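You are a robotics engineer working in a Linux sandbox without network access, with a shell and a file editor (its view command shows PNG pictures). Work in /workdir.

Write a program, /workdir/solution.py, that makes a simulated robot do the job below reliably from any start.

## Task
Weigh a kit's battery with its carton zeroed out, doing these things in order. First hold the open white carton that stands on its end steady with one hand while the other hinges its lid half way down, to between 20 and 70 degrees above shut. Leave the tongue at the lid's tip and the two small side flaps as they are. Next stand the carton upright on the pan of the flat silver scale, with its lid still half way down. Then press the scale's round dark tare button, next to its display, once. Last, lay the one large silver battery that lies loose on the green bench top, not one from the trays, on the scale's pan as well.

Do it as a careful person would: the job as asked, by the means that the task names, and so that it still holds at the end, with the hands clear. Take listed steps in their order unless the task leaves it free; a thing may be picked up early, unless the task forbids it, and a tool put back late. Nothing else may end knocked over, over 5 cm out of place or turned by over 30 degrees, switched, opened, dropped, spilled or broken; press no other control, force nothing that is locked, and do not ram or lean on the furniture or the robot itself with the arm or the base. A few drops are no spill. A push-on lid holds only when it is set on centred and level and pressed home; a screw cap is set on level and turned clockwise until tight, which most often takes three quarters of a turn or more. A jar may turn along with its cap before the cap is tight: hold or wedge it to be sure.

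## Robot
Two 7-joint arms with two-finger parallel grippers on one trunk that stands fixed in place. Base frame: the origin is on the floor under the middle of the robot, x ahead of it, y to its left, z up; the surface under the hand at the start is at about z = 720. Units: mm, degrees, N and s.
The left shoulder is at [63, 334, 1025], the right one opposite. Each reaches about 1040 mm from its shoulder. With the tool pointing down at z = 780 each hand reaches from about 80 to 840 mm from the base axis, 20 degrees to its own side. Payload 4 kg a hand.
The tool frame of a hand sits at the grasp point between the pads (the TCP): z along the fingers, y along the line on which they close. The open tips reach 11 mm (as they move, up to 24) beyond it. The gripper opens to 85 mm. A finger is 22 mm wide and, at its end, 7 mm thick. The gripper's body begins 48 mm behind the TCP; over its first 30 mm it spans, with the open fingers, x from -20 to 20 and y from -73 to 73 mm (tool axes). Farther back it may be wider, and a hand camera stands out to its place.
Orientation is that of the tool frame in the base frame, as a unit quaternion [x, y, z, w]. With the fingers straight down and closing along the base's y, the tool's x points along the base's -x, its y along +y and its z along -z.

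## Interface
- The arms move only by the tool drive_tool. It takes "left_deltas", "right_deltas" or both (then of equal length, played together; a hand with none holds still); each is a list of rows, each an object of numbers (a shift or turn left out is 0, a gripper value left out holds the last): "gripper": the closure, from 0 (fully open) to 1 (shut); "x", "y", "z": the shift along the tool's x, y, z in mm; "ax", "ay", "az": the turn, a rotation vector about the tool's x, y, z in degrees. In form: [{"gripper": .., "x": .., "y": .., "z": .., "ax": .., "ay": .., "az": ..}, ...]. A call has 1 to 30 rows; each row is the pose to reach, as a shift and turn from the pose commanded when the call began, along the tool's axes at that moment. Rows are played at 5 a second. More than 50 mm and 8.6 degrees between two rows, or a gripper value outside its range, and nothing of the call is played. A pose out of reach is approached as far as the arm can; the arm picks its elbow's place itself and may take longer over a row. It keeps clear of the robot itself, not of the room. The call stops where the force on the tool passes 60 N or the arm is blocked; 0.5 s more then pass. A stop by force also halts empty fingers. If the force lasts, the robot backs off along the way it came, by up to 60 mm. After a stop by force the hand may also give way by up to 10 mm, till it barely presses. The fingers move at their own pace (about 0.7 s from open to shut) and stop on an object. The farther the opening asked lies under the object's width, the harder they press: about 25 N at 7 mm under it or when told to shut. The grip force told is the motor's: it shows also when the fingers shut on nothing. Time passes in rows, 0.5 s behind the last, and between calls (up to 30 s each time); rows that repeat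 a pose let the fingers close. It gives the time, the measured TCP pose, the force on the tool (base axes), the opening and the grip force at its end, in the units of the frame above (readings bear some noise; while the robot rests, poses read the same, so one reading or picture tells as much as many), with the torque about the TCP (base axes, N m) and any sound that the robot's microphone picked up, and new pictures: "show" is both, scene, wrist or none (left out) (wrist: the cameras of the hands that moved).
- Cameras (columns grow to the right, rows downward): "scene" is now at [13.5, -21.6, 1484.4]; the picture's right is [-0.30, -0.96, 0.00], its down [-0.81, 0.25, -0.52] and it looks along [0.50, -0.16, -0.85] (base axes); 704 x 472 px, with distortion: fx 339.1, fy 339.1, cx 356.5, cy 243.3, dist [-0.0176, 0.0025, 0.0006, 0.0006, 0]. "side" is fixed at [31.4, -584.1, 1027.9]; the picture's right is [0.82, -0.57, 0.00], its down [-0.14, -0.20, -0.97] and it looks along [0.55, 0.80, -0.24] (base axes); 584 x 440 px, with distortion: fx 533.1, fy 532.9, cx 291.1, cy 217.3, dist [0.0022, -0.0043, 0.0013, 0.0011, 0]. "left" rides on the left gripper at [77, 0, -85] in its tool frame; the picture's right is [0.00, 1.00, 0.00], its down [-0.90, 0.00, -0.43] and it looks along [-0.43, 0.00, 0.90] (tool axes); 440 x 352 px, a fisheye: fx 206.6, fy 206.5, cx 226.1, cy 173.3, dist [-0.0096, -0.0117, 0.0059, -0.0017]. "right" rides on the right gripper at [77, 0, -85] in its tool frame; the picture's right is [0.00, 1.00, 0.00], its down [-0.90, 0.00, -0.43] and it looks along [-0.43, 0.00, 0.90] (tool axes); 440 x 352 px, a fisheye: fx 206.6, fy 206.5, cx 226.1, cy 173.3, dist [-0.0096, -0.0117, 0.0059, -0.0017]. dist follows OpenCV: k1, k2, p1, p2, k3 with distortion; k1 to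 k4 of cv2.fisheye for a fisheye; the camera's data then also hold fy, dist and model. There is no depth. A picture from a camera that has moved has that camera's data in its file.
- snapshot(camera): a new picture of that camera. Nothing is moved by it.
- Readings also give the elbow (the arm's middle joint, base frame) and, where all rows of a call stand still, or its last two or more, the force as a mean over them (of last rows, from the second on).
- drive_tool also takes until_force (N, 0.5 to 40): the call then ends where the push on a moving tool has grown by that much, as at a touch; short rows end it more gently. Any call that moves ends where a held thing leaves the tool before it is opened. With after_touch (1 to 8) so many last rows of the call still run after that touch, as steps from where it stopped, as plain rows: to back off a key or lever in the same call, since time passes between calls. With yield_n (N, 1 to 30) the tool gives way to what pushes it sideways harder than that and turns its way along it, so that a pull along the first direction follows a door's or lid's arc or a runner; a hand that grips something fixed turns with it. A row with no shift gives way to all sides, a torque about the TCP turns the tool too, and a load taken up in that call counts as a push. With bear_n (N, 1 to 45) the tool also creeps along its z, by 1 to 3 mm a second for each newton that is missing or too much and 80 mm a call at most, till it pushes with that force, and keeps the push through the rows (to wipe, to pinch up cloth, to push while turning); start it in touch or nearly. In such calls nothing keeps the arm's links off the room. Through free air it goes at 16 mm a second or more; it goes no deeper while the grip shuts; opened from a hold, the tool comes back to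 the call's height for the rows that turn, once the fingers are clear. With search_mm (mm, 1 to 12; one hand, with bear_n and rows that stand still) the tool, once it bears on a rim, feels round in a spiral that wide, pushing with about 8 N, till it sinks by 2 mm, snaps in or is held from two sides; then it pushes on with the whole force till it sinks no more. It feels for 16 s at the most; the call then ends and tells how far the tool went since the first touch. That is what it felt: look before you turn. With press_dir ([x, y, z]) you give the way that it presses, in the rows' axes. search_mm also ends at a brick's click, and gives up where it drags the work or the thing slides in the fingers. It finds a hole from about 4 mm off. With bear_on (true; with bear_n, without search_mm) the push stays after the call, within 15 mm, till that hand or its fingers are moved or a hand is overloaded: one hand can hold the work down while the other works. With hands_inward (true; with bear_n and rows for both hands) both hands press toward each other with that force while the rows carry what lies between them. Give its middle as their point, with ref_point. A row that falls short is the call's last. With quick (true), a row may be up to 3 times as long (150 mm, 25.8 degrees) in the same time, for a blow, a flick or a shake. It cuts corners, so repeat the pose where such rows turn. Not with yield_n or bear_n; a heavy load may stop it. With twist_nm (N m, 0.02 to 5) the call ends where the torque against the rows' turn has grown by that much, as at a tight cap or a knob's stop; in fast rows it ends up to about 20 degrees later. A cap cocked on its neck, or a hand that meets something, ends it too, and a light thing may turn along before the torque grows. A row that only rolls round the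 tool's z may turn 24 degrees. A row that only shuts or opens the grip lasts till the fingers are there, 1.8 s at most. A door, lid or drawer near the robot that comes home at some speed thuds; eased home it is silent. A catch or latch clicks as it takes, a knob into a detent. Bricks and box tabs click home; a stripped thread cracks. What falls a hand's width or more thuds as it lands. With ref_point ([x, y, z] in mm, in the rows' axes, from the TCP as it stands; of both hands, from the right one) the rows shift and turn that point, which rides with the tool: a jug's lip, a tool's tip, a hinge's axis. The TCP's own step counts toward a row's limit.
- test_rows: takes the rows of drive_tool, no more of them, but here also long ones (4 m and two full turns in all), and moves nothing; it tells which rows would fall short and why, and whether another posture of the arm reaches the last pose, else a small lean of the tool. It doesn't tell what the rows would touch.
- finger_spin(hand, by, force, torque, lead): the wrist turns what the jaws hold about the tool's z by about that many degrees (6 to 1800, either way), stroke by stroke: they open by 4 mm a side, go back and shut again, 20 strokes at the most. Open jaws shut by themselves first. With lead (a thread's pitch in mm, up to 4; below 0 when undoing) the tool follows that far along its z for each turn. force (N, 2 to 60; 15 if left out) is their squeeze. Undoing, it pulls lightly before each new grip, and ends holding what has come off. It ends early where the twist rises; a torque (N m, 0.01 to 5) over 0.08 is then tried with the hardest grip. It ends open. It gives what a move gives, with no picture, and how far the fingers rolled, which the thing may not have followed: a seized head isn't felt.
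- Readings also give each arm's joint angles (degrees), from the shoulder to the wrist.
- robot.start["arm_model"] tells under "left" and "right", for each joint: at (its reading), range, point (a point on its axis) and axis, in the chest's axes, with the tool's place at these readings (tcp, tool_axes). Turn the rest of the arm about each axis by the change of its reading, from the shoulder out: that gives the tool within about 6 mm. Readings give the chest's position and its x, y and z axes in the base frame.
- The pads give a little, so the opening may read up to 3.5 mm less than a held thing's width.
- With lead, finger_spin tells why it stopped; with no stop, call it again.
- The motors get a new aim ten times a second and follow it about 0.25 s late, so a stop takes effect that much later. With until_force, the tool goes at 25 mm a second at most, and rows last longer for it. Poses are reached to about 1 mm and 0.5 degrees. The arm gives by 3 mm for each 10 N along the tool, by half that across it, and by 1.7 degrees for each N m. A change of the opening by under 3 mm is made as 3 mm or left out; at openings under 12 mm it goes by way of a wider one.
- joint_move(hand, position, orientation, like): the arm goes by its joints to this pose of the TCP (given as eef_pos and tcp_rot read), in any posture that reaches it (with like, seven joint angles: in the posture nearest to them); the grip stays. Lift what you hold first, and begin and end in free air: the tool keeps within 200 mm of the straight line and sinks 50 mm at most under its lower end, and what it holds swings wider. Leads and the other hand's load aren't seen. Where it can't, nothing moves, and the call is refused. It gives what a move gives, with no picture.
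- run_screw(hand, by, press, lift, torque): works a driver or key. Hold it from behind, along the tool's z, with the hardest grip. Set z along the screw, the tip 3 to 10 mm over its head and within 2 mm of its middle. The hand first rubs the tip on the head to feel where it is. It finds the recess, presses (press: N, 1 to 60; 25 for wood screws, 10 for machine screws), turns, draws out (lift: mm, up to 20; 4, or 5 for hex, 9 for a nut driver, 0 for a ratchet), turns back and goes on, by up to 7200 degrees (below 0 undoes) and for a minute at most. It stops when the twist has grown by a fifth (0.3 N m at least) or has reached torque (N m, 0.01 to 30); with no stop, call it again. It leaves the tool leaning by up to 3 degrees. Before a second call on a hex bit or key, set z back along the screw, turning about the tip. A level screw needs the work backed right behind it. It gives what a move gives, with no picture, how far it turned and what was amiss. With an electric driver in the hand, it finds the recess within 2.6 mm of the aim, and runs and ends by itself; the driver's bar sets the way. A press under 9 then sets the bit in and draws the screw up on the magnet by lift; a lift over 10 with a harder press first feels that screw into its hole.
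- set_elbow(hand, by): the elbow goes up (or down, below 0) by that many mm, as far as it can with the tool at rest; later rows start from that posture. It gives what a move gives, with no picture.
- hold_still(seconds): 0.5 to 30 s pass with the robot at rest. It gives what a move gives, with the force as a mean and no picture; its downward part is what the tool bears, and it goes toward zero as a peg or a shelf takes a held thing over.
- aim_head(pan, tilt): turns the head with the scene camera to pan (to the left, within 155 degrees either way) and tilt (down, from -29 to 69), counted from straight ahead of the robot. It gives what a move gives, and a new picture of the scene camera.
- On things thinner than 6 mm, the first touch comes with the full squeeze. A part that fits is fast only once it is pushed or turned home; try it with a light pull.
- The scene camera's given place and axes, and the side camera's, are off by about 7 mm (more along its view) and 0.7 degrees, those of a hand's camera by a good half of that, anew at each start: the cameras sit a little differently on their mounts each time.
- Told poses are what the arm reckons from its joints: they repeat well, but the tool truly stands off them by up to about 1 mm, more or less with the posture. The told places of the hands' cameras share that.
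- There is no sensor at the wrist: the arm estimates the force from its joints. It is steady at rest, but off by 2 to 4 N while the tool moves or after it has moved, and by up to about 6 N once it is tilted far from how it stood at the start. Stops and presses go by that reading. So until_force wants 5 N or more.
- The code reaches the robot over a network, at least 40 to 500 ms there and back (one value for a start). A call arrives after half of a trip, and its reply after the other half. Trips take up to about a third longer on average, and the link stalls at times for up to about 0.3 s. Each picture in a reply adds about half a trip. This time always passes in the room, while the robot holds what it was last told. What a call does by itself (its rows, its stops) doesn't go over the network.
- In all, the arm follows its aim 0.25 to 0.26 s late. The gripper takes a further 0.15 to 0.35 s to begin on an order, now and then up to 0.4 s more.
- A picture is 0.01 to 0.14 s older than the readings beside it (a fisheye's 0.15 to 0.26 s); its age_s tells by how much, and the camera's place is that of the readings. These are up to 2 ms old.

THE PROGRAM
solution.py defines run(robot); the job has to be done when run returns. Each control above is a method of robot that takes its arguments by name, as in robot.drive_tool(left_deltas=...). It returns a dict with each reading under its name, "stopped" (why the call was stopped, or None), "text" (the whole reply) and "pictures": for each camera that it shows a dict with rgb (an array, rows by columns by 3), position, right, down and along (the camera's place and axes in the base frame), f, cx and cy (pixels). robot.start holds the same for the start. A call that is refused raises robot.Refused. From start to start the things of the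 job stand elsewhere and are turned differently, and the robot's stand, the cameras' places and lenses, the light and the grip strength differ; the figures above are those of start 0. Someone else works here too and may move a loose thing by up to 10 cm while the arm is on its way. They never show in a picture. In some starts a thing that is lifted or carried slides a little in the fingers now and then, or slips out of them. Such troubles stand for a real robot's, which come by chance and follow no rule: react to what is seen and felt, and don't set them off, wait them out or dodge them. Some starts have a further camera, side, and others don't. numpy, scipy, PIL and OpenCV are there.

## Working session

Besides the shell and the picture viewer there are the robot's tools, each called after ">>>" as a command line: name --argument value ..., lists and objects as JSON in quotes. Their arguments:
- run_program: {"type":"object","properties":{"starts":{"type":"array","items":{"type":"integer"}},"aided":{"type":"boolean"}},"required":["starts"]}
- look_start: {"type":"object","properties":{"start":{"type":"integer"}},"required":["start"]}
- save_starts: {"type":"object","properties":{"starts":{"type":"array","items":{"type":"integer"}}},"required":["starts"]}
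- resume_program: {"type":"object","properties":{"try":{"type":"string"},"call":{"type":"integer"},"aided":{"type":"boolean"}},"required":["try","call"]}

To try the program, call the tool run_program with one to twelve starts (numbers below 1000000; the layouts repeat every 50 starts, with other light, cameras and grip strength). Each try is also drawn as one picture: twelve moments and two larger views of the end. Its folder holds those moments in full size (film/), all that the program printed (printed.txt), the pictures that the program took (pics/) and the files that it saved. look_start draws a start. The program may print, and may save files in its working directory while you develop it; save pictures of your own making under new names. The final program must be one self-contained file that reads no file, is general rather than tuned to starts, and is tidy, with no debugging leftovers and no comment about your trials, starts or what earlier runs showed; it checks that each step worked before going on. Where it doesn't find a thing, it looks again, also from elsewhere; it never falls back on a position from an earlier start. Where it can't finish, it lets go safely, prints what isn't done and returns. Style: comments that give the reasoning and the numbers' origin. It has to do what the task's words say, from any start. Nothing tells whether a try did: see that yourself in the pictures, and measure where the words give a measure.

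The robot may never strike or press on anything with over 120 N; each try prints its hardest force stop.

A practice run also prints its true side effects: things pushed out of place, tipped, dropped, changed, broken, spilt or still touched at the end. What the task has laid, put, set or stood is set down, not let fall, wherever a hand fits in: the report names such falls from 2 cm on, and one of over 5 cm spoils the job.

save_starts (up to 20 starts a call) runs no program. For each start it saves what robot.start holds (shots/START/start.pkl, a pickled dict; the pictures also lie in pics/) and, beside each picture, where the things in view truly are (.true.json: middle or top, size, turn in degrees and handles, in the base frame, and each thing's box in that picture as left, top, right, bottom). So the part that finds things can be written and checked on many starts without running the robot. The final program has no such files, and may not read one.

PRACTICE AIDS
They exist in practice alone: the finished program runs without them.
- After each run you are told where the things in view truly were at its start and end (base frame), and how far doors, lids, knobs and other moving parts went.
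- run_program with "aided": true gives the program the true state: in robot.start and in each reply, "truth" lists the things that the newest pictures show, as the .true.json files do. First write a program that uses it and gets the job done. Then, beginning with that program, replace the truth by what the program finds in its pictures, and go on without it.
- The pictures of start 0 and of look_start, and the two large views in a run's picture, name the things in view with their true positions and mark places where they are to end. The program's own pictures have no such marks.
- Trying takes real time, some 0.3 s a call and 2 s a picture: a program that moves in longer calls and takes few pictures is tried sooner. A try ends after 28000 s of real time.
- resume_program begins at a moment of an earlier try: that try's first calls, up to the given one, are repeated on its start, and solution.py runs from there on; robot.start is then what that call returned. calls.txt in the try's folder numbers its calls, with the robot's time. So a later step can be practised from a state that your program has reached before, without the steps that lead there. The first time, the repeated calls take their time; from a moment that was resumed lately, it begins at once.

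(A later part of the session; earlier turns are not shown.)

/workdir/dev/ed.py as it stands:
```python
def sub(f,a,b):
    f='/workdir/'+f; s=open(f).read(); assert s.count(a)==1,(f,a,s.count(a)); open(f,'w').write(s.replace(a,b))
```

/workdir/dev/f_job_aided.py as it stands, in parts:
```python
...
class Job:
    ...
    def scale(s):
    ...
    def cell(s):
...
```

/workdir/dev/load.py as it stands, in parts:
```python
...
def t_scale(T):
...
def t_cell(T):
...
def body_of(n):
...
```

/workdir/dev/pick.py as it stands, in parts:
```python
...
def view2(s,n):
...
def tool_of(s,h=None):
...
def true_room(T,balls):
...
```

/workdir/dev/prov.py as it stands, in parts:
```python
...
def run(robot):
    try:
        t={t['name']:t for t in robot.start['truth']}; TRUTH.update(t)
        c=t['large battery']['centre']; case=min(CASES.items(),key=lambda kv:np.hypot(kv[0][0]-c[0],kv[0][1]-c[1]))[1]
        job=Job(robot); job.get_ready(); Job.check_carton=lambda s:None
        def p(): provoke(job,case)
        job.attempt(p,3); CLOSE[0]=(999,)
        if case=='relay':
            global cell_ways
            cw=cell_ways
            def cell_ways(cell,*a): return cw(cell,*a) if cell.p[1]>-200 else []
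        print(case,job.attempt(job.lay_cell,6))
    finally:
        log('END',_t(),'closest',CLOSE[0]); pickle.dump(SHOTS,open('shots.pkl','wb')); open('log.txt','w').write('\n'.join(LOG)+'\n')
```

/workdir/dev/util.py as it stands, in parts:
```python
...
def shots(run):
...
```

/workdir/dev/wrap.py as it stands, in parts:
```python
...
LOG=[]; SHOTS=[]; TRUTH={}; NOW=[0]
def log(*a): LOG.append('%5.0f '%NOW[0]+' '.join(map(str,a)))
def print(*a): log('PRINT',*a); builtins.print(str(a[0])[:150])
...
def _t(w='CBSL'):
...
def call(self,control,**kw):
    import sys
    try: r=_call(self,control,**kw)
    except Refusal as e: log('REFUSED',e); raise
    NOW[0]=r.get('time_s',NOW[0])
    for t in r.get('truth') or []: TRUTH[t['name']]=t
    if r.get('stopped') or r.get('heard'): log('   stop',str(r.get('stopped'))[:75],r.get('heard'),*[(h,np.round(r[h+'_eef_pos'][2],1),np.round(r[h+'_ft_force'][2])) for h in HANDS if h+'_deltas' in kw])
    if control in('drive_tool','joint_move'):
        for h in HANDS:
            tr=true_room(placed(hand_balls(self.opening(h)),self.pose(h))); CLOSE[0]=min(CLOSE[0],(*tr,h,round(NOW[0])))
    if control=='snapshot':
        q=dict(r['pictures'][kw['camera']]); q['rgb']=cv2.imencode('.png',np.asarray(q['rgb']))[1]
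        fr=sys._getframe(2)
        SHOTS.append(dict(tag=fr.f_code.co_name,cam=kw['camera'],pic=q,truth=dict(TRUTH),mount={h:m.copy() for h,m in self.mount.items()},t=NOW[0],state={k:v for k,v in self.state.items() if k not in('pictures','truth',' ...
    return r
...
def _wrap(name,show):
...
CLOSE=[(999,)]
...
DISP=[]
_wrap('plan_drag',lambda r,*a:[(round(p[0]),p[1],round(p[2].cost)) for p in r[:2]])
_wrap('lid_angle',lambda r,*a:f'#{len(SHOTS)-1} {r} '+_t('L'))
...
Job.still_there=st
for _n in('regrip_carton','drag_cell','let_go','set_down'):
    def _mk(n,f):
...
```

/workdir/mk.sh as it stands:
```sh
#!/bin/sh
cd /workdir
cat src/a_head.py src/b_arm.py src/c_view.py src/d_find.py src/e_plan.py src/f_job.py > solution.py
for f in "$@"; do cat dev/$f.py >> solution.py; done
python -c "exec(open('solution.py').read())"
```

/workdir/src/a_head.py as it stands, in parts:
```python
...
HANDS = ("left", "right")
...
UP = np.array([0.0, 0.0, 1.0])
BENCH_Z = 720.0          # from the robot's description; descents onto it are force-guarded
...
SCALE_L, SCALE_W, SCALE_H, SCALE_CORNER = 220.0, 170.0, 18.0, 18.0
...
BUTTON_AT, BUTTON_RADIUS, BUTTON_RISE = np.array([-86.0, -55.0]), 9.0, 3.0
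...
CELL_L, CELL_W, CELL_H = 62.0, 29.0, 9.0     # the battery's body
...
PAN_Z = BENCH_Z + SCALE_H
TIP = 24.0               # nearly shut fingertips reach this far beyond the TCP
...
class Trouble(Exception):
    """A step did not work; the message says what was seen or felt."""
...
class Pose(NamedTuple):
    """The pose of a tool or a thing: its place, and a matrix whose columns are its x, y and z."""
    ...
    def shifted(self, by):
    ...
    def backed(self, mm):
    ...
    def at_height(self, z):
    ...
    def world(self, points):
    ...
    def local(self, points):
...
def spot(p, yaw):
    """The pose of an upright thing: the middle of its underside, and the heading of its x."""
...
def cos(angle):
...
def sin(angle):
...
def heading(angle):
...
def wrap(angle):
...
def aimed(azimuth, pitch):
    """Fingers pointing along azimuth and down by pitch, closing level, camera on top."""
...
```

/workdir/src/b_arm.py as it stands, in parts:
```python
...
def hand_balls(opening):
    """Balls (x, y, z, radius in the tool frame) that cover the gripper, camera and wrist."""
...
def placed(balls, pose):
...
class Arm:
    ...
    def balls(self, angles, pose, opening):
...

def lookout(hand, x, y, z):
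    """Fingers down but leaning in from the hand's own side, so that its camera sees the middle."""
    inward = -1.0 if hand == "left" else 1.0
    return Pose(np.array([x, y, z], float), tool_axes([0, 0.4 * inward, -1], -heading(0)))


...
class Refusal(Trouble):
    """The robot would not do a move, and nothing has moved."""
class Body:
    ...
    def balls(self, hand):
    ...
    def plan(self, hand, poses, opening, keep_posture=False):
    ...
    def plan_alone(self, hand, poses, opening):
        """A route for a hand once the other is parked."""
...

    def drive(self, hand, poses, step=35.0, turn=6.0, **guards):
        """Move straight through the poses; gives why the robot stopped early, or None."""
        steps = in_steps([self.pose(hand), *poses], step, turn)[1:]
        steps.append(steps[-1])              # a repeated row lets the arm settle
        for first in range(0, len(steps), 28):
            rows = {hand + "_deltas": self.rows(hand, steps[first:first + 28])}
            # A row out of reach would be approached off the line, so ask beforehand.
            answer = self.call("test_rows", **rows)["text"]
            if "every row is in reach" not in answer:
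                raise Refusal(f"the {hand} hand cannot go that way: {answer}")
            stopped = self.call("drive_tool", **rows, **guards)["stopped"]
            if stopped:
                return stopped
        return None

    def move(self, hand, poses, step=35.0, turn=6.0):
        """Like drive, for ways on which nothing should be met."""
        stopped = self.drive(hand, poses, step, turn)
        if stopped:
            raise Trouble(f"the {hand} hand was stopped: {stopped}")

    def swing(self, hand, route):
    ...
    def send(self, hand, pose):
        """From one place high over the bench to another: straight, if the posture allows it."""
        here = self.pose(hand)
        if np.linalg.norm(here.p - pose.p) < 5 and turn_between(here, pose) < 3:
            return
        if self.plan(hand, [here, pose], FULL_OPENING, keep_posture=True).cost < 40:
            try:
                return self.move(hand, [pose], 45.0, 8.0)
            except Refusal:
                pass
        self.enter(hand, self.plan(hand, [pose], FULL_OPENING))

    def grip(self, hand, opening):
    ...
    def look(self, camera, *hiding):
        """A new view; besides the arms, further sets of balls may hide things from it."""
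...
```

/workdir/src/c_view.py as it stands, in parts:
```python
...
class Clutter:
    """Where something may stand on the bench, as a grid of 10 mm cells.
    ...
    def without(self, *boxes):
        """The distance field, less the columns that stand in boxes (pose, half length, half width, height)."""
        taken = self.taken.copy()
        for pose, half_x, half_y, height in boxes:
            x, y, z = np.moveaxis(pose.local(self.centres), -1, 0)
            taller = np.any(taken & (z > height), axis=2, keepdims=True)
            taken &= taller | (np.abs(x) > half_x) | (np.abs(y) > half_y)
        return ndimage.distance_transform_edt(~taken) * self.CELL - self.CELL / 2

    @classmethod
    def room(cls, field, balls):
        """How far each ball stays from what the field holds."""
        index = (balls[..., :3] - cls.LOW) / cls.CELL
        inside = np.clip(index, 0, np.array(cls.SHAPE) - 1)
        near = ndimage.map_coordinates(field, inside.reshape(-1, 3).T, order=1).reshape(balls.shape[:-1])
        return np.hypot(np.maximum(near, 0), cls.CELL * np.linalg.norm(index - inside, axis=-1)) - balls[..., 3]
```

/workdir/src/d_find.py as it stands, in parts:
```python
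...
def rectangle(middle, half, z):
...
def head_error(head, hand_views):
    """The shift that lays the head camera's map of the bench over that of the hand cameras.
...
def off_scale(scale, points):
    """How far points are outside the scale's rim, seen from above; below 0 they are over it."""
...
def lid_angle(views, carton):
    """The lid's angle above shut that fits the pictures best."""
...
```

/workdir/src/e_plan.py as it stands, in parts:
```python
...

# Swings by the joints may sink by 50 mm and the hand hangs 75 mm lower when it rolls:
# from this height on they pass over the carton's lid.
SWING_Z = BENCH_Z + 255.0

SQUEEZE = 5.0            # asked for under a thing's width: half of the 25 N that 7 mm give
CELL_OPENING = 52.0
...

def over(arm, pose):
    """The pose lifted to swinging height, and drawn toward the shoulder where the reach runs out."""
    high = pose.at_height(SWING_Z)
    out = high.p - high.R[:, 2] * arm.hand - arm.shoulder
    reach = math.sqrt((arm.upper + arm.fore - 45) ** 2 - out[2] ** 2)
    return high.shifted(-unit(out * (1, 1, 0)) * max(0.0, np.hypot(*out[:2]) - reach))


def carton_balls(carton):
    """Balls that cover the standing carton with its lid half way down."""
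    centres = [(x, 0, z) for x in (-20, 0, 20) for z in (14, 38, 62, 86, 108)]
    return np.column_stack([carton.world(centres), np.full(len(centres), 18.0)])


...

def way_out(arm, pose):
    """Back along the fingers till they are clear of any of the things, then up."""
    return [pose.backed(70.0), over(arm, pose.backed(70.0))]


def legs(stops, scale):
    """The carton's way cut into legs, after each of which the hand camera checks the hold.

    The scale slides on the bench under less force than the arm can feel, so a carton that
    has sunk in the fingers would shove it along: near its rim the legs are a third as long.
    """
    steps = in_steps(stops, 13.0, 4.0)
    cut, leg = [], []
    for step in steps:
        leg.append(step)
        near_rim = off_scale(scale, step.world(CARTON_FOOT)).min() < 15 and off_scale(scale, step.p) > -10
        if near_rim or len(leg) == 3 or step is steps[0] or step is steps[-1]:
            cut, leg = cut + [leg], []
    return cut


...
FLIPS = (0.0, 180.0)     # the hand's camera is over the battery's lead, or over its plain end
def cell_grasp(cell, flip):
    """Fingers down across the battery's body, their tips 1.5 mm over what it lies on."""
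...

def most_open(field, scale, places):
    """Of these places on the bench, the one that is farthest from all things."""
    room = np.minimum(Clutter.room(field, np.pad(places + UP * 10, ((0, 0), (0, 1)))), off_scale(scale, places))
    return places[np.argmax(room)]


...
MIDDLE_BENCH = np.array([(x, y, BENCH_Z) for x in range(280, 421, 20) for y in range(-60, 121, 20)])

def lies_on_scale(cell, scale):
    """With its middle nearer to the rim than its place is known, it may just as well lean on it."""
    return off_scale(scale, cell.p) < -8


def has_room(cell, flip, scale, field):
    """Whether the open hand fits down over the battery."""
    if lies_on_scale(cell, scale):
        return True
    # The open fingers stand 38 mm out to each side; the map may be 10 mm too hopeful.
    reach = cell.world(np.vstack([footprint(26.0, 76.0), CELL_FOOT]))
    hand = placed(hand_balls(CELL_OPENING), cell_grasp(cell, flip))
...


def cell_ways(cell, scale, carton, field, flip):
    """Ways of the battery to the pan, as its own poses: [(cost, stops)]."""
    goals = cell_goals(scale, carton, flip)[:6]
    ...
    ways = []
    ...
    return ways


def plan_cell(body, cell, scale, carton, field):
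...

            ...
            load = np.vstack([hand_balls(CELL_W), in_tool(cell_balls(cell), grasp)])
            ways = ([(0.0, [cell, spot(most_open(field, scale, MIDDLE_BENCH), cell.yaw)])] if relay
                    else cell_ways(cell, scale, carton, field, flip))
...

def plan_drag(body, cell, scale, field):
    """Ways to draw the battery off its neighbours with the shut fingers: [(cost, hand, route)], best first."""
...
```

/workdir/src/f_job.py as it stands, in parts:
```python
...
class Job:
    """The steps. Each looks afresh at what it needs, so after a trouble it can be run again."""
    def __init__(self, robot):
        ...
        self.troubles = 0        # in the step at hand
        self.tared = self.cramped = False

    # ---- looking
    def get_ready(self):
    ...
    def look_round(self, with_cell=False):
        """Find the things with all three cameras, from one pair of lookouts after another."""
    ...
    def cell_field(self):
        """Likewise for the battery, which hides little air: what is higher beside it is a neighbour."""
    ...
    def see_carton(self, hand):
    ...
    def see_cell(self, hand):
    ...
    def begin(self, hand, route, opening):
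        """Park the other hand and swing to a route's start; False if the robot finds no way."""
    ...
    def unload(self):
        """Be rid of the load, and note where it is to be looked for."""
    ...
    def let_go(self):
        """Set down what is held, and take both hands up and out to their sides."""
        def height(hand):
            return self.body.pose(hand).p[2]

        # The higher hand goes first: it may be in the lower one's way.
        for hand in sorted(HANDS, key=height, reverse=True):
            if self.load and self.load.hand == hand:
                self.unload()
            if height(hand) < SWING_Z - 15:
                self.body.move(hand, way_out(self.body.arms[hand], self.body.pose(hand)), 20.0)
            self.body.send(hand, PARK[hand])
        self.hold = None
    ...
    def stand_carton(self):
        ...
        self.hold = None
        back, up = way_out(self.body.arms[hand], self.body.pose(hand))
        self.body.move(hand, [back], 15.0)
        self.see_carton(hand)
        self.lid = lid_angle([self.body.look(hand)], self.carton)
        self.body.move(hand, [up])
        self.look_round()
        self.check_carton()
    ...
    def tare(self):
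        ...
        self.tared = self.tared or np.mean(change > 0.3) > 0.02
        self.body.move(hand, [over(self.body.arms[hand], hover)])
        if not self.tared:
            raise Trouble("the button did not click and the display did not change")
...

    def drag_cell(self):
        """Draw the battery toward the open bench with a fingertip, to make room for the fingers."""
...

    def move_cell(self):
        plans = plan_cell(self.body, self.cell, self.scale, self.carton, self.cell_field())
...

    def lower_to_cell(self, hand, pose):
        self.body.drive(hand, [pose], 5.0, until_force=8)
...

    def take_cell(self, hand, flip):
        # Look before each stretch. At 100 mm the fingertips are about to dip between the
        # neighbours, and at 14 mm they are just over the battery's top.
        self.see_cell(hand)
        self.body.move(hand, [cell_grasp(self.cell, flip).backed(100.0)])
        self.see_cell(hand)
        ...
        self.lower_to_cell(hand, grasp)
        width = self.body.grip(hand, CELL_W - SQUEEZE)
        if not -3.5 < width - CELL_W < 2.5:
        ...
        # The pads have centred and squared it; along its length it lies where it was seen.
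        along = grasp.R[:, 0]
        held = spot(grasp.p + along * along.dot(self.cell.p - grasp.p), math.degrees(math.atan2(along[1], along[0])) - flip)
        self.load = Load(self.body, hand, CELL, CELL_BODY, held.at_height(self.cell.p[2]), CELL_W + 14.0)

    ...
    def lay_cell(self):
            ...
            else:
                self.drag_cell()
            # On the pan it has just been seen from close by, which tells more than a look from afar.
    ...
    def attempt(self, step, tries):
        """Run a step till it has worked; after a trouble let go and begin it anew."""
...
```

View /workdir/dev/m.png

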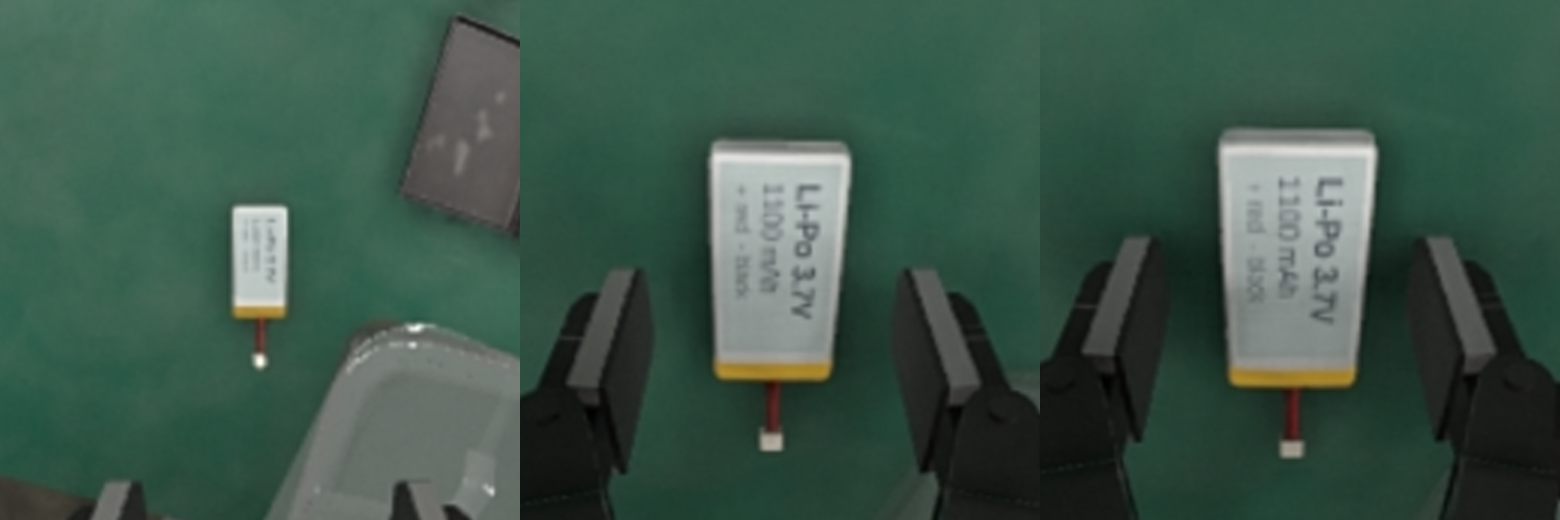

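```bash
cd /workdir; cat > /tmp/e.py <<'EOF'
exec(open('/workdir/dev/ed.py').read())
sub('src/c_view.py','''        return ndimage.distance_transform_edt(~taken) * self.CELL - self.CELL / 2
''','''        outside, inside = (ndimage.distance_transform_edt(cells) for cells in (~taken, taken))
        return np.where(taken, 0.5 - inside, outside - 0.5) * self.CELL
''')
sub('src/c_view.py','''        return np.hypot(np.maximum(near, 0), cls.CELL * np.linalg.norm(index - inside, axis=-1)) - balls[..., 3]
''','''        beyond = cls.CELL * np.linalg.norm(index - inside, axis=-1)
        return np.where(beyond > 0, np.hypot(np.maximum(near, 0), beyond), near) - balls[..., 3]
''')
s=open('/workdir/src/e_plan.py').read()
s=s[:s.index('def plan_drag')]+'''class Pinch(NamedTuple):
    """A hold on that part of the battery which is turned away from a neighbour.

    side is the heading of that part from the battery's own x. The wrist leans that way,
    and that way the battery is drawn out.
    """
    side: float
    width: float
    offset: float
    lean: float

    @property
    def opening(self):
        return self.width + 23.0

    def poses(self, cell):
        """Above and at the battery, and where it is let go of."""
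        out, R = heading(cell.yaw + self.side), aimed(cell.yaw + self.side, 90.0 + self.lean)
        # The fingers swing on links 57 mm long, so the wider they stand the shorter they reach.
        reach = TIP - 57.0 + math.sqrt(57.0 ** 2 - (self.width / 2 - 6.0) ** 2)
        at = Pose(cell.p + out * self.offset - R[:, 2] * reach, R)
        at = at.at_height(BENCH_Z + 1.0 + reach * cos(self.lean) + 11.0 * sin(self.lean))
        # The open hand stands out by 55 mm more than the battery's side does.
        return [at.backed(100.0), at, at.shifted(out * 80.0 + UP)]


# Across one end of it, or from end to end along one side, 3 mm beside the wire.
PINCHES = [Pinch(side, CELL_W, 18.0, 18.0) for side in (0, 180)] + [Pinch(side, CELL_L, 15.5, 8.0) for side in (90, 270)]


def plan_pinch(body, cell, scale, field):
    """Ways to draw the battery off its neighbours: [(cost, hand, pinch, route)], best first."""
    plans = []
    for pinch in PINCHES:
        poses = pinch.poses(cell)
        # The map is too coarse to tell what fits, but it does tell which is the least tight.
        room = hand_room(scale, field, np.array([placed(hand_balls(pinch.opening), pose) for pose in poses]))
        cost = np.sum(np.maximum(0.0, 15.0 - room) ** 2) / 20
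        for hand in HANDS:
            arm = body.arms[hand]
            route = body.plan_alone(hand, [over(arm, poses[0]), *poses, *way_out(arm, poses[-1])], pinch.opening)
            if route.cost < 100:
                plans.append((cost + route.cost, hand, pinch, route))
    return sorted(plans, key=lambda plan: plan[0])


'''
a=s.index('def has_room'); b=s.index('def cell_ways')
s=s[:a]+'''def hand_room(scale, field, balls):
    """How far balls surely stay from all things, the scale included; the map may be 10 mm too hopeful."""
    beside, above = off_scale(scale, balls[..., :3]), balls[..., 2] - PAN_Z
    from_scale = np.hypot(np.maximum(beside, 0), np.maximum(above, 0)) + np.minimum(np.maximum(beside, above), 0)
    return np.minimum(Clutter.room(field, balls) - 10.0, from_scale - balls[..., 3])


def has_room(cell, flip, scale, field):
    """Whether the open hand fits down over the battery."""
    hand = placed(hand_balls(CELL_OPENING), cell_grasp(cell, flip))
    return lies_on_scale(cell, scale) or hand_room(scale, field, hand).min() > 0


'''+s[b:]
a=s.index('def most_open'); b=s.index('def lies_on_scale')
s=s[:a]+'''def open_bench(scale, field):
    """The place with most room on that part of the bench which both hands reach."""
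    places = np.array([(x, y, BENCH_Z + 10, 0) for x in range(280, 421, 20) for y in range(-60, 121, 20)], float)
    return np.array([*places[np.argmax(hand_room(scale, field, places)), :2], BENCH_Z])


'''+s[b:]
s=s.replace('most_open(field, scale, MIDDLE_BENCH)','open_bench(scale, field)')
open('/workdir/src/e_plan.py','w').write(s)
EOF
python /tmp/e.py; cat > dev/t2.py <<'EOF'
exec(open('/workdir/dev/pick.py').read())
for run in ['runs/010_start3','runs/010_start4']+['runs/011_start%d'%n for n in (12,17,19,24,20,15,21)]:
    n=int(run.split('start')[1]); S=shots(run); done=0; last=None
    for k,s in enumerate(S):
        if not(s['cam']=='scene' and k>=2 and S[k-2]['cam']=='left'): continue
        T=s['truth']; c=t_cell(T); sc=t_scale(T); Th=list(T.values())
        if c.p[2]>730: continue
        c=spot([*c.p[:2],720],c.yaw)
        key=(tuple((c.p[:2]/25).round()),round(tool_of(s,'left').p[0],-1))
        if key==last or done>3: continue
        last=key
        V=[view2(x,n) for x in S[k-2:k+1]]; V[2].place+=head_error(V[2],V[:2])
        f=Clutter(V).without((c,85,45,60),(sc,130,105,999))
        if any(has_room(c,fl,sc,f) for fl in FLIPS): continue
        done+=1
        b=body_of(n); P=plan_pinch(b,c,sc,f)
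        tr=lambda p,o:(true_room(Th,placed(hand_balls(o),p))[0], round(hand_room(sc,f*0+999,placed(hand_balls(o),p)).min()))
        out={}
        for cost,h,p,r in P: out.setdefault(p.side,(round(cost),h[0],tr(p.poses(c)[1],p.opening)))
        print(run[5:],k,key[1],c.p[:2].round(),round(c.yaw),tr(cell_grasp(c,0),52),out)
EOF
python dev/t2.py
```

```text
010_start3 4 400.0 [ 425. -200.] -75 (8, 219) {270: (9, 'l', (43, 180)), 180: (75, 'r', (47, 110)), 0: (964, 'r', (-7, 246)), 90: (1351, 'r', (-5, 168))}
010_start3 29 640.0 [ 425. -200.] -75 (8, 219) {180: (88, 'r', (47, 110)), 0: (1161, 'r', (-7, 246)), 90: (1263, 'r', (-5, 168))}
010_start3 34 400.0 [ 425. -200.] -75 (8, 219) {270: (9, 'l', (43, 180)), 180: (16, 'l', (47, 110)), 0: (964, 'r', (-7, 246)), 90: (1299, 'r', (-5, 168))}
010_start3 47 400.0 [ 446. -262.] -75 (-20, 279) {270: (20, 'l', (18, 241)), 180: (87, 'l', (5, 165)), 0: (2660, 'r', (-26, 308)), 90: (2835, 'r', (-31, 229))}
010_start4 4 400.0 [496. -99.] -104 (4, 74) {0: (236, 'r', (29, 96)), 270: (239, 'l', (57, 37)), 180: (1579, 'l', (-9, 52)), 90: (1874, 'r', (7, 39))}
010_start4 28 680.0 [496. -99.] -104 (4, 74) {270: (383, 'r', (57, 37)), 0: (680, 'r', (29, 96)), 180: (1357, 'r', (-9, 52)), 90: (2549, 'r', (7, 39))}
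010_start4 33 400.0 [496. -99.] -104 (4, 74) {270: (6, 'l', (57, 37)), 0: (379, 'r', (29, 96)), 180: (435, 'l', (-9, 52)), 90: (2385, 'r', (7, 39))}
011_start12 12 400.0 [ 430. -261.] -145 (0, 253) {270: (19, 'l', (21, 203)), 180: (1488, 'r', (-21, 214)), 90: (2820, 'r', (-26, 275))}
011_start12 28 400.0 [ 449. -242.] -110 (-20, 258) {270: (10, 'l', (16, 209)), 0: (621, 'r', (-20, 285)), 180: (1258, 'l', (3, 150)), 90: (3127, 'r', (-32, 225))}
011_start12 58 540.0 [ 451. -243.] -110 (-20, 259) {270: (9, 'l', (14, 210)), 0: (670, 'r', (-20, 286)), 180: (875, 'l', (2, 151)), 90: (3013, 'r', (-32, 226))}
011_start12 88 300.0 [ 453. -244.] -110 (-20, 260) {270: (12, 'l', (12, 211)), 0: (720, 'r', (-20, 287)), 180: (1051, 'l', (1, 152)), 90: (3241, 'r', (-33, 227))}
011_start17 18 400.0 [525.  39.] -60 (-8, 29) {270: (693, 'l', (16, 41)), 180: (1604, 'l', (19, 10)), 90: (1724, 'l', (-18, 12)), 0: (2209, 'r', (-18, 48))}
011_start17 48 540.0 [527.  49.] -66 (-2, 22) {270: (329, 'r', (18, 35)), 90: (1399, 'l', (-18, 5)), 180: (1473, 'l', (23, 2)), 0: (1754, 'r', (-18, 42))}
011_start17 54 300.0 [528.  49.] -66 (-2, 22) {270: (980, 'r', (17, 34)), 180: (1705, 'l', (22, 2)), 90: (1808, 'l', (-18, 4)), 0: (2249, 'r', (-18, 42))}
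011_start17 57 540.0 [528.  49.] -66 (-2, 22) {270: (354, 'r', (17, 34)), 90: (1367, 'l', (-18, 4)), 180: (1494, 'l', (22, 2)), 0: (1689, 'r', (-18, 42))}
011_start19 12 400.0 [577. -60.] -118 (-8, 172) {270: (219, 'l', (12, 129)), 0: (367, 'r', (2, 198)), 180: (1444, 'l', (-12, 88)), 90: (2327, 'r', (-12, 150))}
011_start19 18 400.0 [575. -68.] -116 (-7, 181) {270: (412, 'r', (15, 137)), 0: (494, 'r', (-3, 207)), 180: (1429, 'l', (-12, 92)), 90: (2275, 'r', (-12, 156))}
011_start19 42 540.0 [578. -69.] -114 (-10, 184) {270: (155, 'r', (14, 138)), 0: (318, 'r', (-4, 210)), 180: (1067, 'l', (-12, 92)), 90: (2065, 'r', (-12, 156))}
011_start19 72 300.0 [566. -72.] -101 (0, 195) {270: (134, 'l', (33, 142)), 0: (869, 'r', (-8, 221)), 180: (1794, 'l', (-5, 87)), 90: (2484, 'r', (-5, 150))}
011_start24 12 400.0 [558. 138.] 60 (94, -7) {90: (153, 'l', (125, 11)), 270: (618, 'l', (59, -18)), 0: (918, 'l', (130, -14)), 180: (1599, 'r', (62, 4))}
011_start24 19 540.0 [558. 138.] 60 (94, -7) {90: (110, 'l', (125, 11)), 0: (230, 'l', (130, -14)), 270: (528, 'l', (59, -18)), 180: (1220, 'r', (62, 4))}
011_start24 26 400.0 [558. 138.] 60 (94, -7) {90: (176, 'l', (125, 11)), 0: (364, 'l', (130, -14)), 270: (700, 'l', (59, -18)), 180: (1688, 'r', (62, 4))}
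011_start24 35 400.0 [558. 137.] 60 (93, -7) {90: (403, 'l', (124, 11)), 0: (456, 'l', (129, -14)), 270: (688, 'l', (58, -18)), 180: (1630, 'r', (61, 4))}
011_start20 15 400.0 [454. 158.] -175 (101, 21) {0: (8, 'r', (123, 43)), 180: (171, 'l', (93, 0)), 270: (175, 'l', (157, -20)), 90: (638, 'r', (45, -20))}
011_start15 12 400.0 [480. 169.] 43 (112, -16) {90: (334, 'r', (154, -13)), 0: (406, 'l', (140, -14)), 270: (492, 'l', (63, -20)), 180: (820, 'r', (87, -7))}
011_start15 15 400.0 [461. 191.] 52 (141, -8) {90: (18, 'r', (163, 12)), 270: (188, 'l', (96, -8)), 180: (390, 'r', (112, 6)), 0: (881, 'l', (126, -14))}
011_start15 42 540.0 [457. 191.] 67 (152, -7) {90: (13, 'r', (159, 18)), 270: (162, 'l', (122, 2)), 180: (486, 'r', (102, 1)), 0: (788, 'l', (108, -14))}
011_start15 63 540.0 [462. 187.] 70 (150, -13) {90: (11, 'r', (149, 16)), 270: (168, 'l', (116, -1)), 180: (431, 'r', (88, -5)), 0: (806, 'l', (109, -14))}
011_start21 18 540.0 [ 277. -300.] -110 (134, 315) {180: (93, 'l', (119, 204))}
```

```bash
cd /workdir; cat > /tmp/e.py <<'EOF'
exec(open('/workdir/dev/ed.py').read())
E=open('/workdir/src/e_plan.py').read()
a=E.index('# Swings by the joints'); b=E.index('SQUEEZE =')
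swing=E[a:b]; E=E[:a]+E[b:]
a=E.index('def over('); b=E.index('def carton_balls')
over=E[a:b]; E=E[:a]+E[b:]
a=E.index('def way_out('); b=E.index('def legs')
E=E[:a]+E[b:]
E=E.replace('''        for hand in HANDS:
            arm = body.arms[hand]
            route = body.plan_alone(hand, [over(arm, poses[0]), *poses, *way_out(arm, poses[-1])], pinch.opening)
            if route.cost < 100:
                plans.append((cost + route.cost, hand, pinch, route))
''','''        routes = {hand: body.plan_alone(hand, [over(arm, poses[0]), *poses, *way_out(arm, poses[-1])], pinch.opening)
                  for hand, arm in body.arms.items()}
        hand = min(routes, key=lambda hand: routes[hand].cost)
        if routes[hand].cost < 100:
            plans.append((cost + routes[hand].cost, hand, pinch, routes[hand]))
''')
open('/workdir/src/e_plan.py','w').write(E)
sub('src/b_arm.py','def lookout(hand',swing+'\n'+over+'''def way_out(arm, pose, back=70.0):
    """Back along the fingers till they are clear of any of the things, then up."""
    return [pose.backed(back), over(arm, pose.backed(back))]


def lookout(hand''')
sub('src/b_arm.py','''    def drive(self, hand, poses, step=35.0, turn=6.0, **guards):''','''    def drive(self, hand, poses, step=35.0, turn=6.0, exact=True, **guards):''')
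sub('src/b_arm.py','''            answer = self.call("test_rows", **rows)["text"]
            if "every row is in reach" not in answer:
                raise Refusal(f"the {hand} hand cannot go that way: {answer}")
''','''            if exact and "every row is in reach" not in self.call("test_rows", **rows)["text"]:
                raise Refusal(f"the {hand} hand cannot go that way")
''')
sub('src/b_arm.py','''    def move(self, hand, poses, step=35.0, turn=6.0):
        """Like drive, for ways on which nothing should be met."""
        stopped = self.drive(hand, poses, step, turn)
        if stopped:
            raise Trouble(f"the {hand} hand was stopped: {stopped}")
''','''    def move(self, hand, poses, step=35.0, turn=6.0, exact=True):
        """Like drive, for ways on which nothing should be met."""
        stopped = self.drive(hand, poses, step, turn, exact)
        if stopped:
            raise Trouble(f"the {hand} hand was stopped: {stopped}")

    def rise(self, hand, back=70.0):
        """Take a low hand up to swinging height, or as near to it as the arm can."""
        if self.pose(hand).p[2] < SWING_Z - 15:
            self.move(hand, way_out(self.arms[hand], self.pose(hand), back), 25.0, exact=False)
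''')
sub('src/b_arm.py','''        """From one place high over the bench to another: straight, if the posture allows it."""
        here = self.pose(hand)
''','''        """To a place high over the bench: up first, then straight, if the posture allows it."""
        self.rise(hand)
        here = self.pose(hand)
''')
sub('src/f_job.py','''        def height(hand):
            return self.body.pose(hand).p[2]

        # The higher hand goes first: it may be in the lower one's way.
        for hand in sorted(HANDS, key=height, reverse=True):
            if self.load and self.load.hand == hand:
                self.unload()
            if height(hand) < SWING_Z - 15:
                self.body.move(hand, way_out(self.body.arms[hand], self.body.pose(hand)), 20.0)
''','''        # The higher hand goes first: it may be in the lower one's way.
        for hand in sorted(HANDS, key=lambda hand: -self.body.pose(hand).p[2]):
            if self.load and self.load.hand == hand:
                self.unload()
''')
sub('src/f_job.py','''        back, up = way_out(self.body.arms[hand], self.body.pose(hand))
        self.body.move(hand, [back], 15.0)
        self.see_carton(hand)
        self.lid = lid_angle([self.body.look(hand)], self.carton)
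        self.body.move(hand, [up])
''','''        self.body.move(hand, [self.body.pose(hand).backed(70.0)], 15.0)
        self.see_carton(hand)
        self.lid = lid_angle([self.body.look(hand)], self.carton)
        self.body.rise(hand, 0.0)
''')
sub('src/f_job.py','''        back, up = way_out(self.body.arms[hand], self.body.pose(hand))
        self.body.move(hand, [back], 15.0)
        self.see_cell(hand)
        self.body.move(hand, [up])
''','''        self.body.move(hand, [self.body.pose(hand).backed(70.0)], 15.0)
        self.see_cell(hand)
''')
sub('src/f_job.py','''        self.body.move(hand, [over(self.body.arms[hand], hover)])
''','')
F=open('/workdir/src/f_job.py').read()
a=F.index('    def drag_cell'); b=F.index('    def move_cell')
F=F[:a]+'''    def reach_cell(self, hand, grasp):
        """Bring the open fingers down beside the battery; grasp gives their pose for its own."""
        # Look before each stretch. At 100 mm the fingertips are about to dip between the
        # neighbours, and at 16 mm they are just over the battery's top.
        self.see_cell(hand)
        self.body.move(hand, [grasp(self.cell).backed(100.0)])
        self.see_cell(hand)
        for short in (16.0, 16.0, 0.0):
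            pose = grasp(self.cell).backed(short)
            self.body.drive(hand, [pose], 5.0, until_force=8)
            self.see_cell(hand)
            if self.body.pose(hand).p[2] > pose.p[2] + 3:
                self.cramped += 1
                raise Trouble("the hand met something beside the battery")

    def draw_cell_out(self):
        """Pinch the battery where there is room for the hand, and draw it off its neighbours."""
        plans = plan_pinch(self.body, self.cell, self.scale, self.cell_field())
        # After the hand has met something twice, try the next pinch in line.
        plans = plans[min(self.cramped // 2, len(plans) - 1):]
        plan = next((plan for plan in plans if self.begin(plan[1], plan[3], plan[2].opening)), None)
        if plan is None:
            raise Trouble("no hand has a way to the battery")
        _, hand, pinch, _ = plan
        self.reach_cell(hand, lambda cell: pinch.poses(cell)[1])
        self.body.grip(hand, pinch.width - SQUEEZE)
        self.body.drive(hand, [pinch.poses(self.cell)[2]], 5.0, until_force=10)
        self.body.grip(hand, pinch.opening)
        self.cramped = 0

'''+F[b:]
a=F.index('    def lower_to_cell'); b=F.index('        width = self.body.grip(hand, CELL_W - SQUEEZE)')
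F=F[:a]+'''    def take_cell(self, hand, flip):
        # Should it have fallen near the button, the fingers stay over that.
        near_button = np.linalg.norm(self.scale.local(self.cell.p) - (*BUTTON_AT, SCALE_H)) < 45
        self.reach_cell(hand, lambda cell: cell_grasp(cell, flip).backed(BUTTON_RISE * near_button))
'''+F[b:]
F=F.replace('''        along = grasp.R[:, 0]
        held = spot(grasp.p + along * along.dot(self.cell.p - grasp.p), math.degrees(math.atan2(along[1], along[0])) - flip)
''','''        tool = self.body.pose(hand)
        along = tool.R[:, 0]
        held = spot(tool.p + along * along.dot(self.cell.p - tool.p), math.degrees(math.atan2(along[1], along[0])) - flip)
''').replace('self.drag_cell()','self.draw_cell_out()').replace('''        self.tared = self.cramped = False
''','''        self.cramped = 0         # how often the hand met something where the battery now lies
        self.tared = False
''')
open('/workdir/src/f_job.py','w').write(F)
sub('dev/wrap.py',"_wrap('plan_drag',lambda r,*a:[(round(p[0]),p[1],round(p[2].cost)) for p in r[:2]])","_wrap('plan_pinch',lambda r,*a:[(round(p[0]),p[1],p[2].side,round(p[3].cost)) for p in r])")
sub('dev/wrap.py',"'drag_cell'","'draw_cell_out'")
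sub('dev/wrap.py',"    if r.get('stopped') or","    if control=='test_rows' and 'every row is in reach' not in r['text']: log('SHORT',r['text'][:200])\n    if r.get('stopped') or")
sub('dev/prov.py',"job.attempt(p,3)","job.attempt(p,2)")
sub('dev/prov.py',"job.attempt(job.lay_cell,6)","job.attempt(job.lay_cell,3)")
EOF
python /tmp/e.py; grep -n "see_cell\|def tare" -A0 src/f_job.py | head -20; sed -n '/def tare/,/def reach_cell/p' src/f_job.py | tail -12; tail -5 runs/011_start12/log.txt | cut -c1-200; grep -n -m6 -e PRINT -e "load" runs/011_start12/log.txt runs/011_start24/log.txt | cut -c1-250
```

```text
128:    def see_cell(self, hand):
--
304:    def tare(self):
--
341:        self.see_cell(hand)
--
343:        self.see_cell(hand)
--
347:            self.see_cell(hand)
--
386:        self.see_cell(hand)
        reply = self.body.call("drive_tool", **{hand + "_deltas": rows}, until_force=7, after_touch=2)
        self.tared = "click" in str(reply.get("heard"))
        self.body.move(hand, [hover], 15.0)
        # A second press is made only if there was no click and the figures are as they were.
        change = np.abs(display_picture(self.body.look(hand), self.scale) - display_picture(before, self.scale))
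        self.tared = self.tared or np.mean(change > 0.3) > 0.02
        if not self.tared:
            raise Trouble("the button did not click and the display did not change")

    # ---- the battery

    def reach_cell(self, hand, grasp):
 1694 PRINT Trouble: the battery does not lie on the pan.
 1694 > let_go
 1701 < let_go
 1701 PRINT tubcorner False
 1701 END C(402 68 720 y12 t0) B(455 -244 720 y-110 t0) S(600 130 720 y0 t0) lid 118 closest (2, 'clear kit tub', 'left', 1670)
runs/011_start12/log.txt:15:   56 load #9 (429 -147 720 y170 t0) 0.82 off [ 0.3  0.7 -0. ] -0.7 B(429 -148 720 y170 t0)
runs/011_start12/log.txt:17:   90 PRINT Trouble: the left hand cannot go that way: left hand would fall short: row 3, 4, 5, 6, 7, 8, 9, 10, 11, 12, 13, 14 (row 3: the arm would meet the other arm; short by 18.0 mm and 0.0 degrees; another posture of 
runs/011_start12/log.txt:19:   90 PRINT Trouble in letting go: the left hand cannot go that way: left hand would fall short: row 3, 4, 5, 6, 7, 8, 9, 10, 11, 12, 13, 14 (row 3: the arm would meet the other arm; short by 18.0 mm and 0.0 degrees; anoth
runs/011_start12/log.txt:32:  128 load #17 (431 -262 720 y-145 t0) 0.81 off [-0.4  0.2  0.6] -0.9 B(430 -262 720 y-145 t0)
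runs/011_start12/log.txt:33:  141 PRINT Trouble: the right arm has no posture for that place.
runs/011_start12/log.txt:46:  204 load #25 (386 -235 720 y-90 t0) 0.84 off [-1.  -0.8  0.2] 0.4 B(387 -234 720 y-90 t0)
runs/011_start24/log.txt:13:   67 load #9 (388 -173 720 y98 t0) 0.83 off [ 0.5  0.4 -0.6] -0.4 B(389 -176 720 y99 t0)
runs/011_start24/log.txt:15:   96 PRINT Trouble: the left hand cannot go that way: left hand would fall short: row 3, 4, 5, 6, 7 (row 3: joint 4 at its end (1 is at the shoulder); short by 15.0 mm and 0.0 degrees; another posture of the arm reaches t
runs/011_start24/log.txt:17:   96 PRINT Trouble in letting go: the left hand cannot go that way: left hand would fall short: row 3, 4, 5, 6, 7 (row 3: joint 4 at its end (1 is at the shoulder); short by 15.0 mm and 0.0 degrees; another posture of the
runs/011_start24/log.txt:31:  142 PRINT Trouble: the hand met something beside the battery.
runs/011_start24/log.txt:47:  224 PRINT Trouble: the hand met something beside the battery.
runs/011_start24/log.txt:95:  450 PRINT Trouble: the battery does not lie on the pan.
```

```bash
cd /workdir; cat > /tmp/e.py <<'EOF'
exec(open('/workdir/dev/ed.py').read())
sub('src/f_job.py','''        self.tared = self.tared or np.mean(change > 0.3) > 0.02
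''','''        self.tared = self.tared or np.mean(change > 0.3) > 0.02
        self.body.rise(hand)
''')
sub('src/f_job.py','''        self.body.move(hand, [self.body.pose(hand).backed(70.0)], 15.0)
        self.see_cell(hand)
''','''        self.body.move(hand, [self.body.pose(hand).backed(70.0)], 15.0)
        self.see_cell(hand)
        self.body.rise(hand, 0.0)
''')
sub('src/f_job.py','''        self.body.grip(hand, pinch.opening)
        self.cramped = 0
''','''        self.body.grip(hand, pinch.opening)
        self.body.rise(hand)
        self.cramped = 0
''')
EOF
python /tmp/e.py
cat > dev/prov.py <<'EOF'

# ---- provoke awkward battery places
CASES={(383,-146):'tub',(413,-144):'tub45',(328,-161):'stamp',(386,-159):'rim',(351,-197):'pad',(330,-115):'lean',(279,-187):'lean2',(273,-175):'relay'}
def provoke(job,case):
    b=job.body; T=TRUTH
    job.look_round(with_cell=True)
    def front(name): t=T[name]; P=spot(t['centre'],t['yaw']); return P.world(rectangle((0,0),np.array(t['size'][:2])/2,0))[:,0].min(), t['centre'][1]
    z=2; out=180.0; kinds=PINCHES[2:]
    if case=='tub': x,y=front('clear kit tub'); y+=30; x-=21
    if case=='tub45': x,y=front('clear kit tub'); y+=40; x-=42; kinds=PINCHES[:1]; out=135.0
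    if case=='stamp': x,y=front('rubber stamp'); x-=21
    if case=='rim': x,y=front('packing scale'); y+=30; x-=19
    if case=='pad': x,y=front('ink pad'); x-=19
    if case=='lean': x,y=front('packing scale'); x-=5; y+=30; z=19
    if case=='lean2': x,y=front('packing scale'); x-=6; y+=40; z=19; kinds=PINCHES[:2]; out=140.0
    if case=='relay': x,y,out=job.cell.p[0]+30,-290,200.0
    best=None
    for hand in HANDS:
        for p in kinds:
            g=p.poses(job.cell); e=p.poses(spot([x,y,720],out-p.side))[1].shifted(UP*z)
            far=e.shifted(heading(180)*80)
            way=[g[1].at_height(900),far.at_height(900),far.shifted(UP*3),e]
            r=b.plan_alone(hand,[over(b.arms[hand],g[0]),g[1],*way,e.backed(100)],85)
            if best is None or r.cost<best[0]: best=(r.cost,hand,p,way,r)
    c,hand,p,way,r=best; log('prov',round(c),hand,p)
    job.begin(hand,r,p.opening); job.reach_cell(hand,lambda c:p.poses(c)[1]); log('pinched',b.grip(hand,p.width-SQUEEZE))
    if case in('rim','lean','lean2'): way[2]=way[3].shifted(UP*25)
    b.move(hand,way[:3],20.0); b.move(hand,way[3:],8.0); b.grip(hand,p.opening)
    job.let_go(); b.grip(hand,85); b.look('scene'); log('PROVOKED',case,_t())
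def run(robot):
    try:
        t={t['name']:t for t in robot.start['truth']}; TRUTH.update(t)
        c=t['large battery']['centre']; case=min(CASES.items(),key=lambda kv:np.hypot(kv[0][0]-c[0],kv[0][1]-c[1]))[1]
        job=Job(robot); job.get_ready(); Job.check_carton=lambda s:None
        def p(): provoke(job,case)
        job.attempt(p,3); CLOSE[0]=(999,)
        global cell_ways, carton_balls
        if case=='relay':
            cw=cell_ways
            def cell_ways(cell,*a): return cw(cell,*a) if cell.p[1]>-200 else []
        print(case+str(job.attempt(job.lay_cell,3)))
    finally:
        log('END',_t(),'closest',CLOSE[0]); pickle.dump(SHOTS,open('shots.pkl','wb')); open('log.txt','w').write('\n'.join(LOG)+'\n')
EOF
sed -i 's/(273,-175):.relay./(318,89):"relay"/' dev/prov.py; ./mk.sh wrap prov
```

```text
(no output)
```

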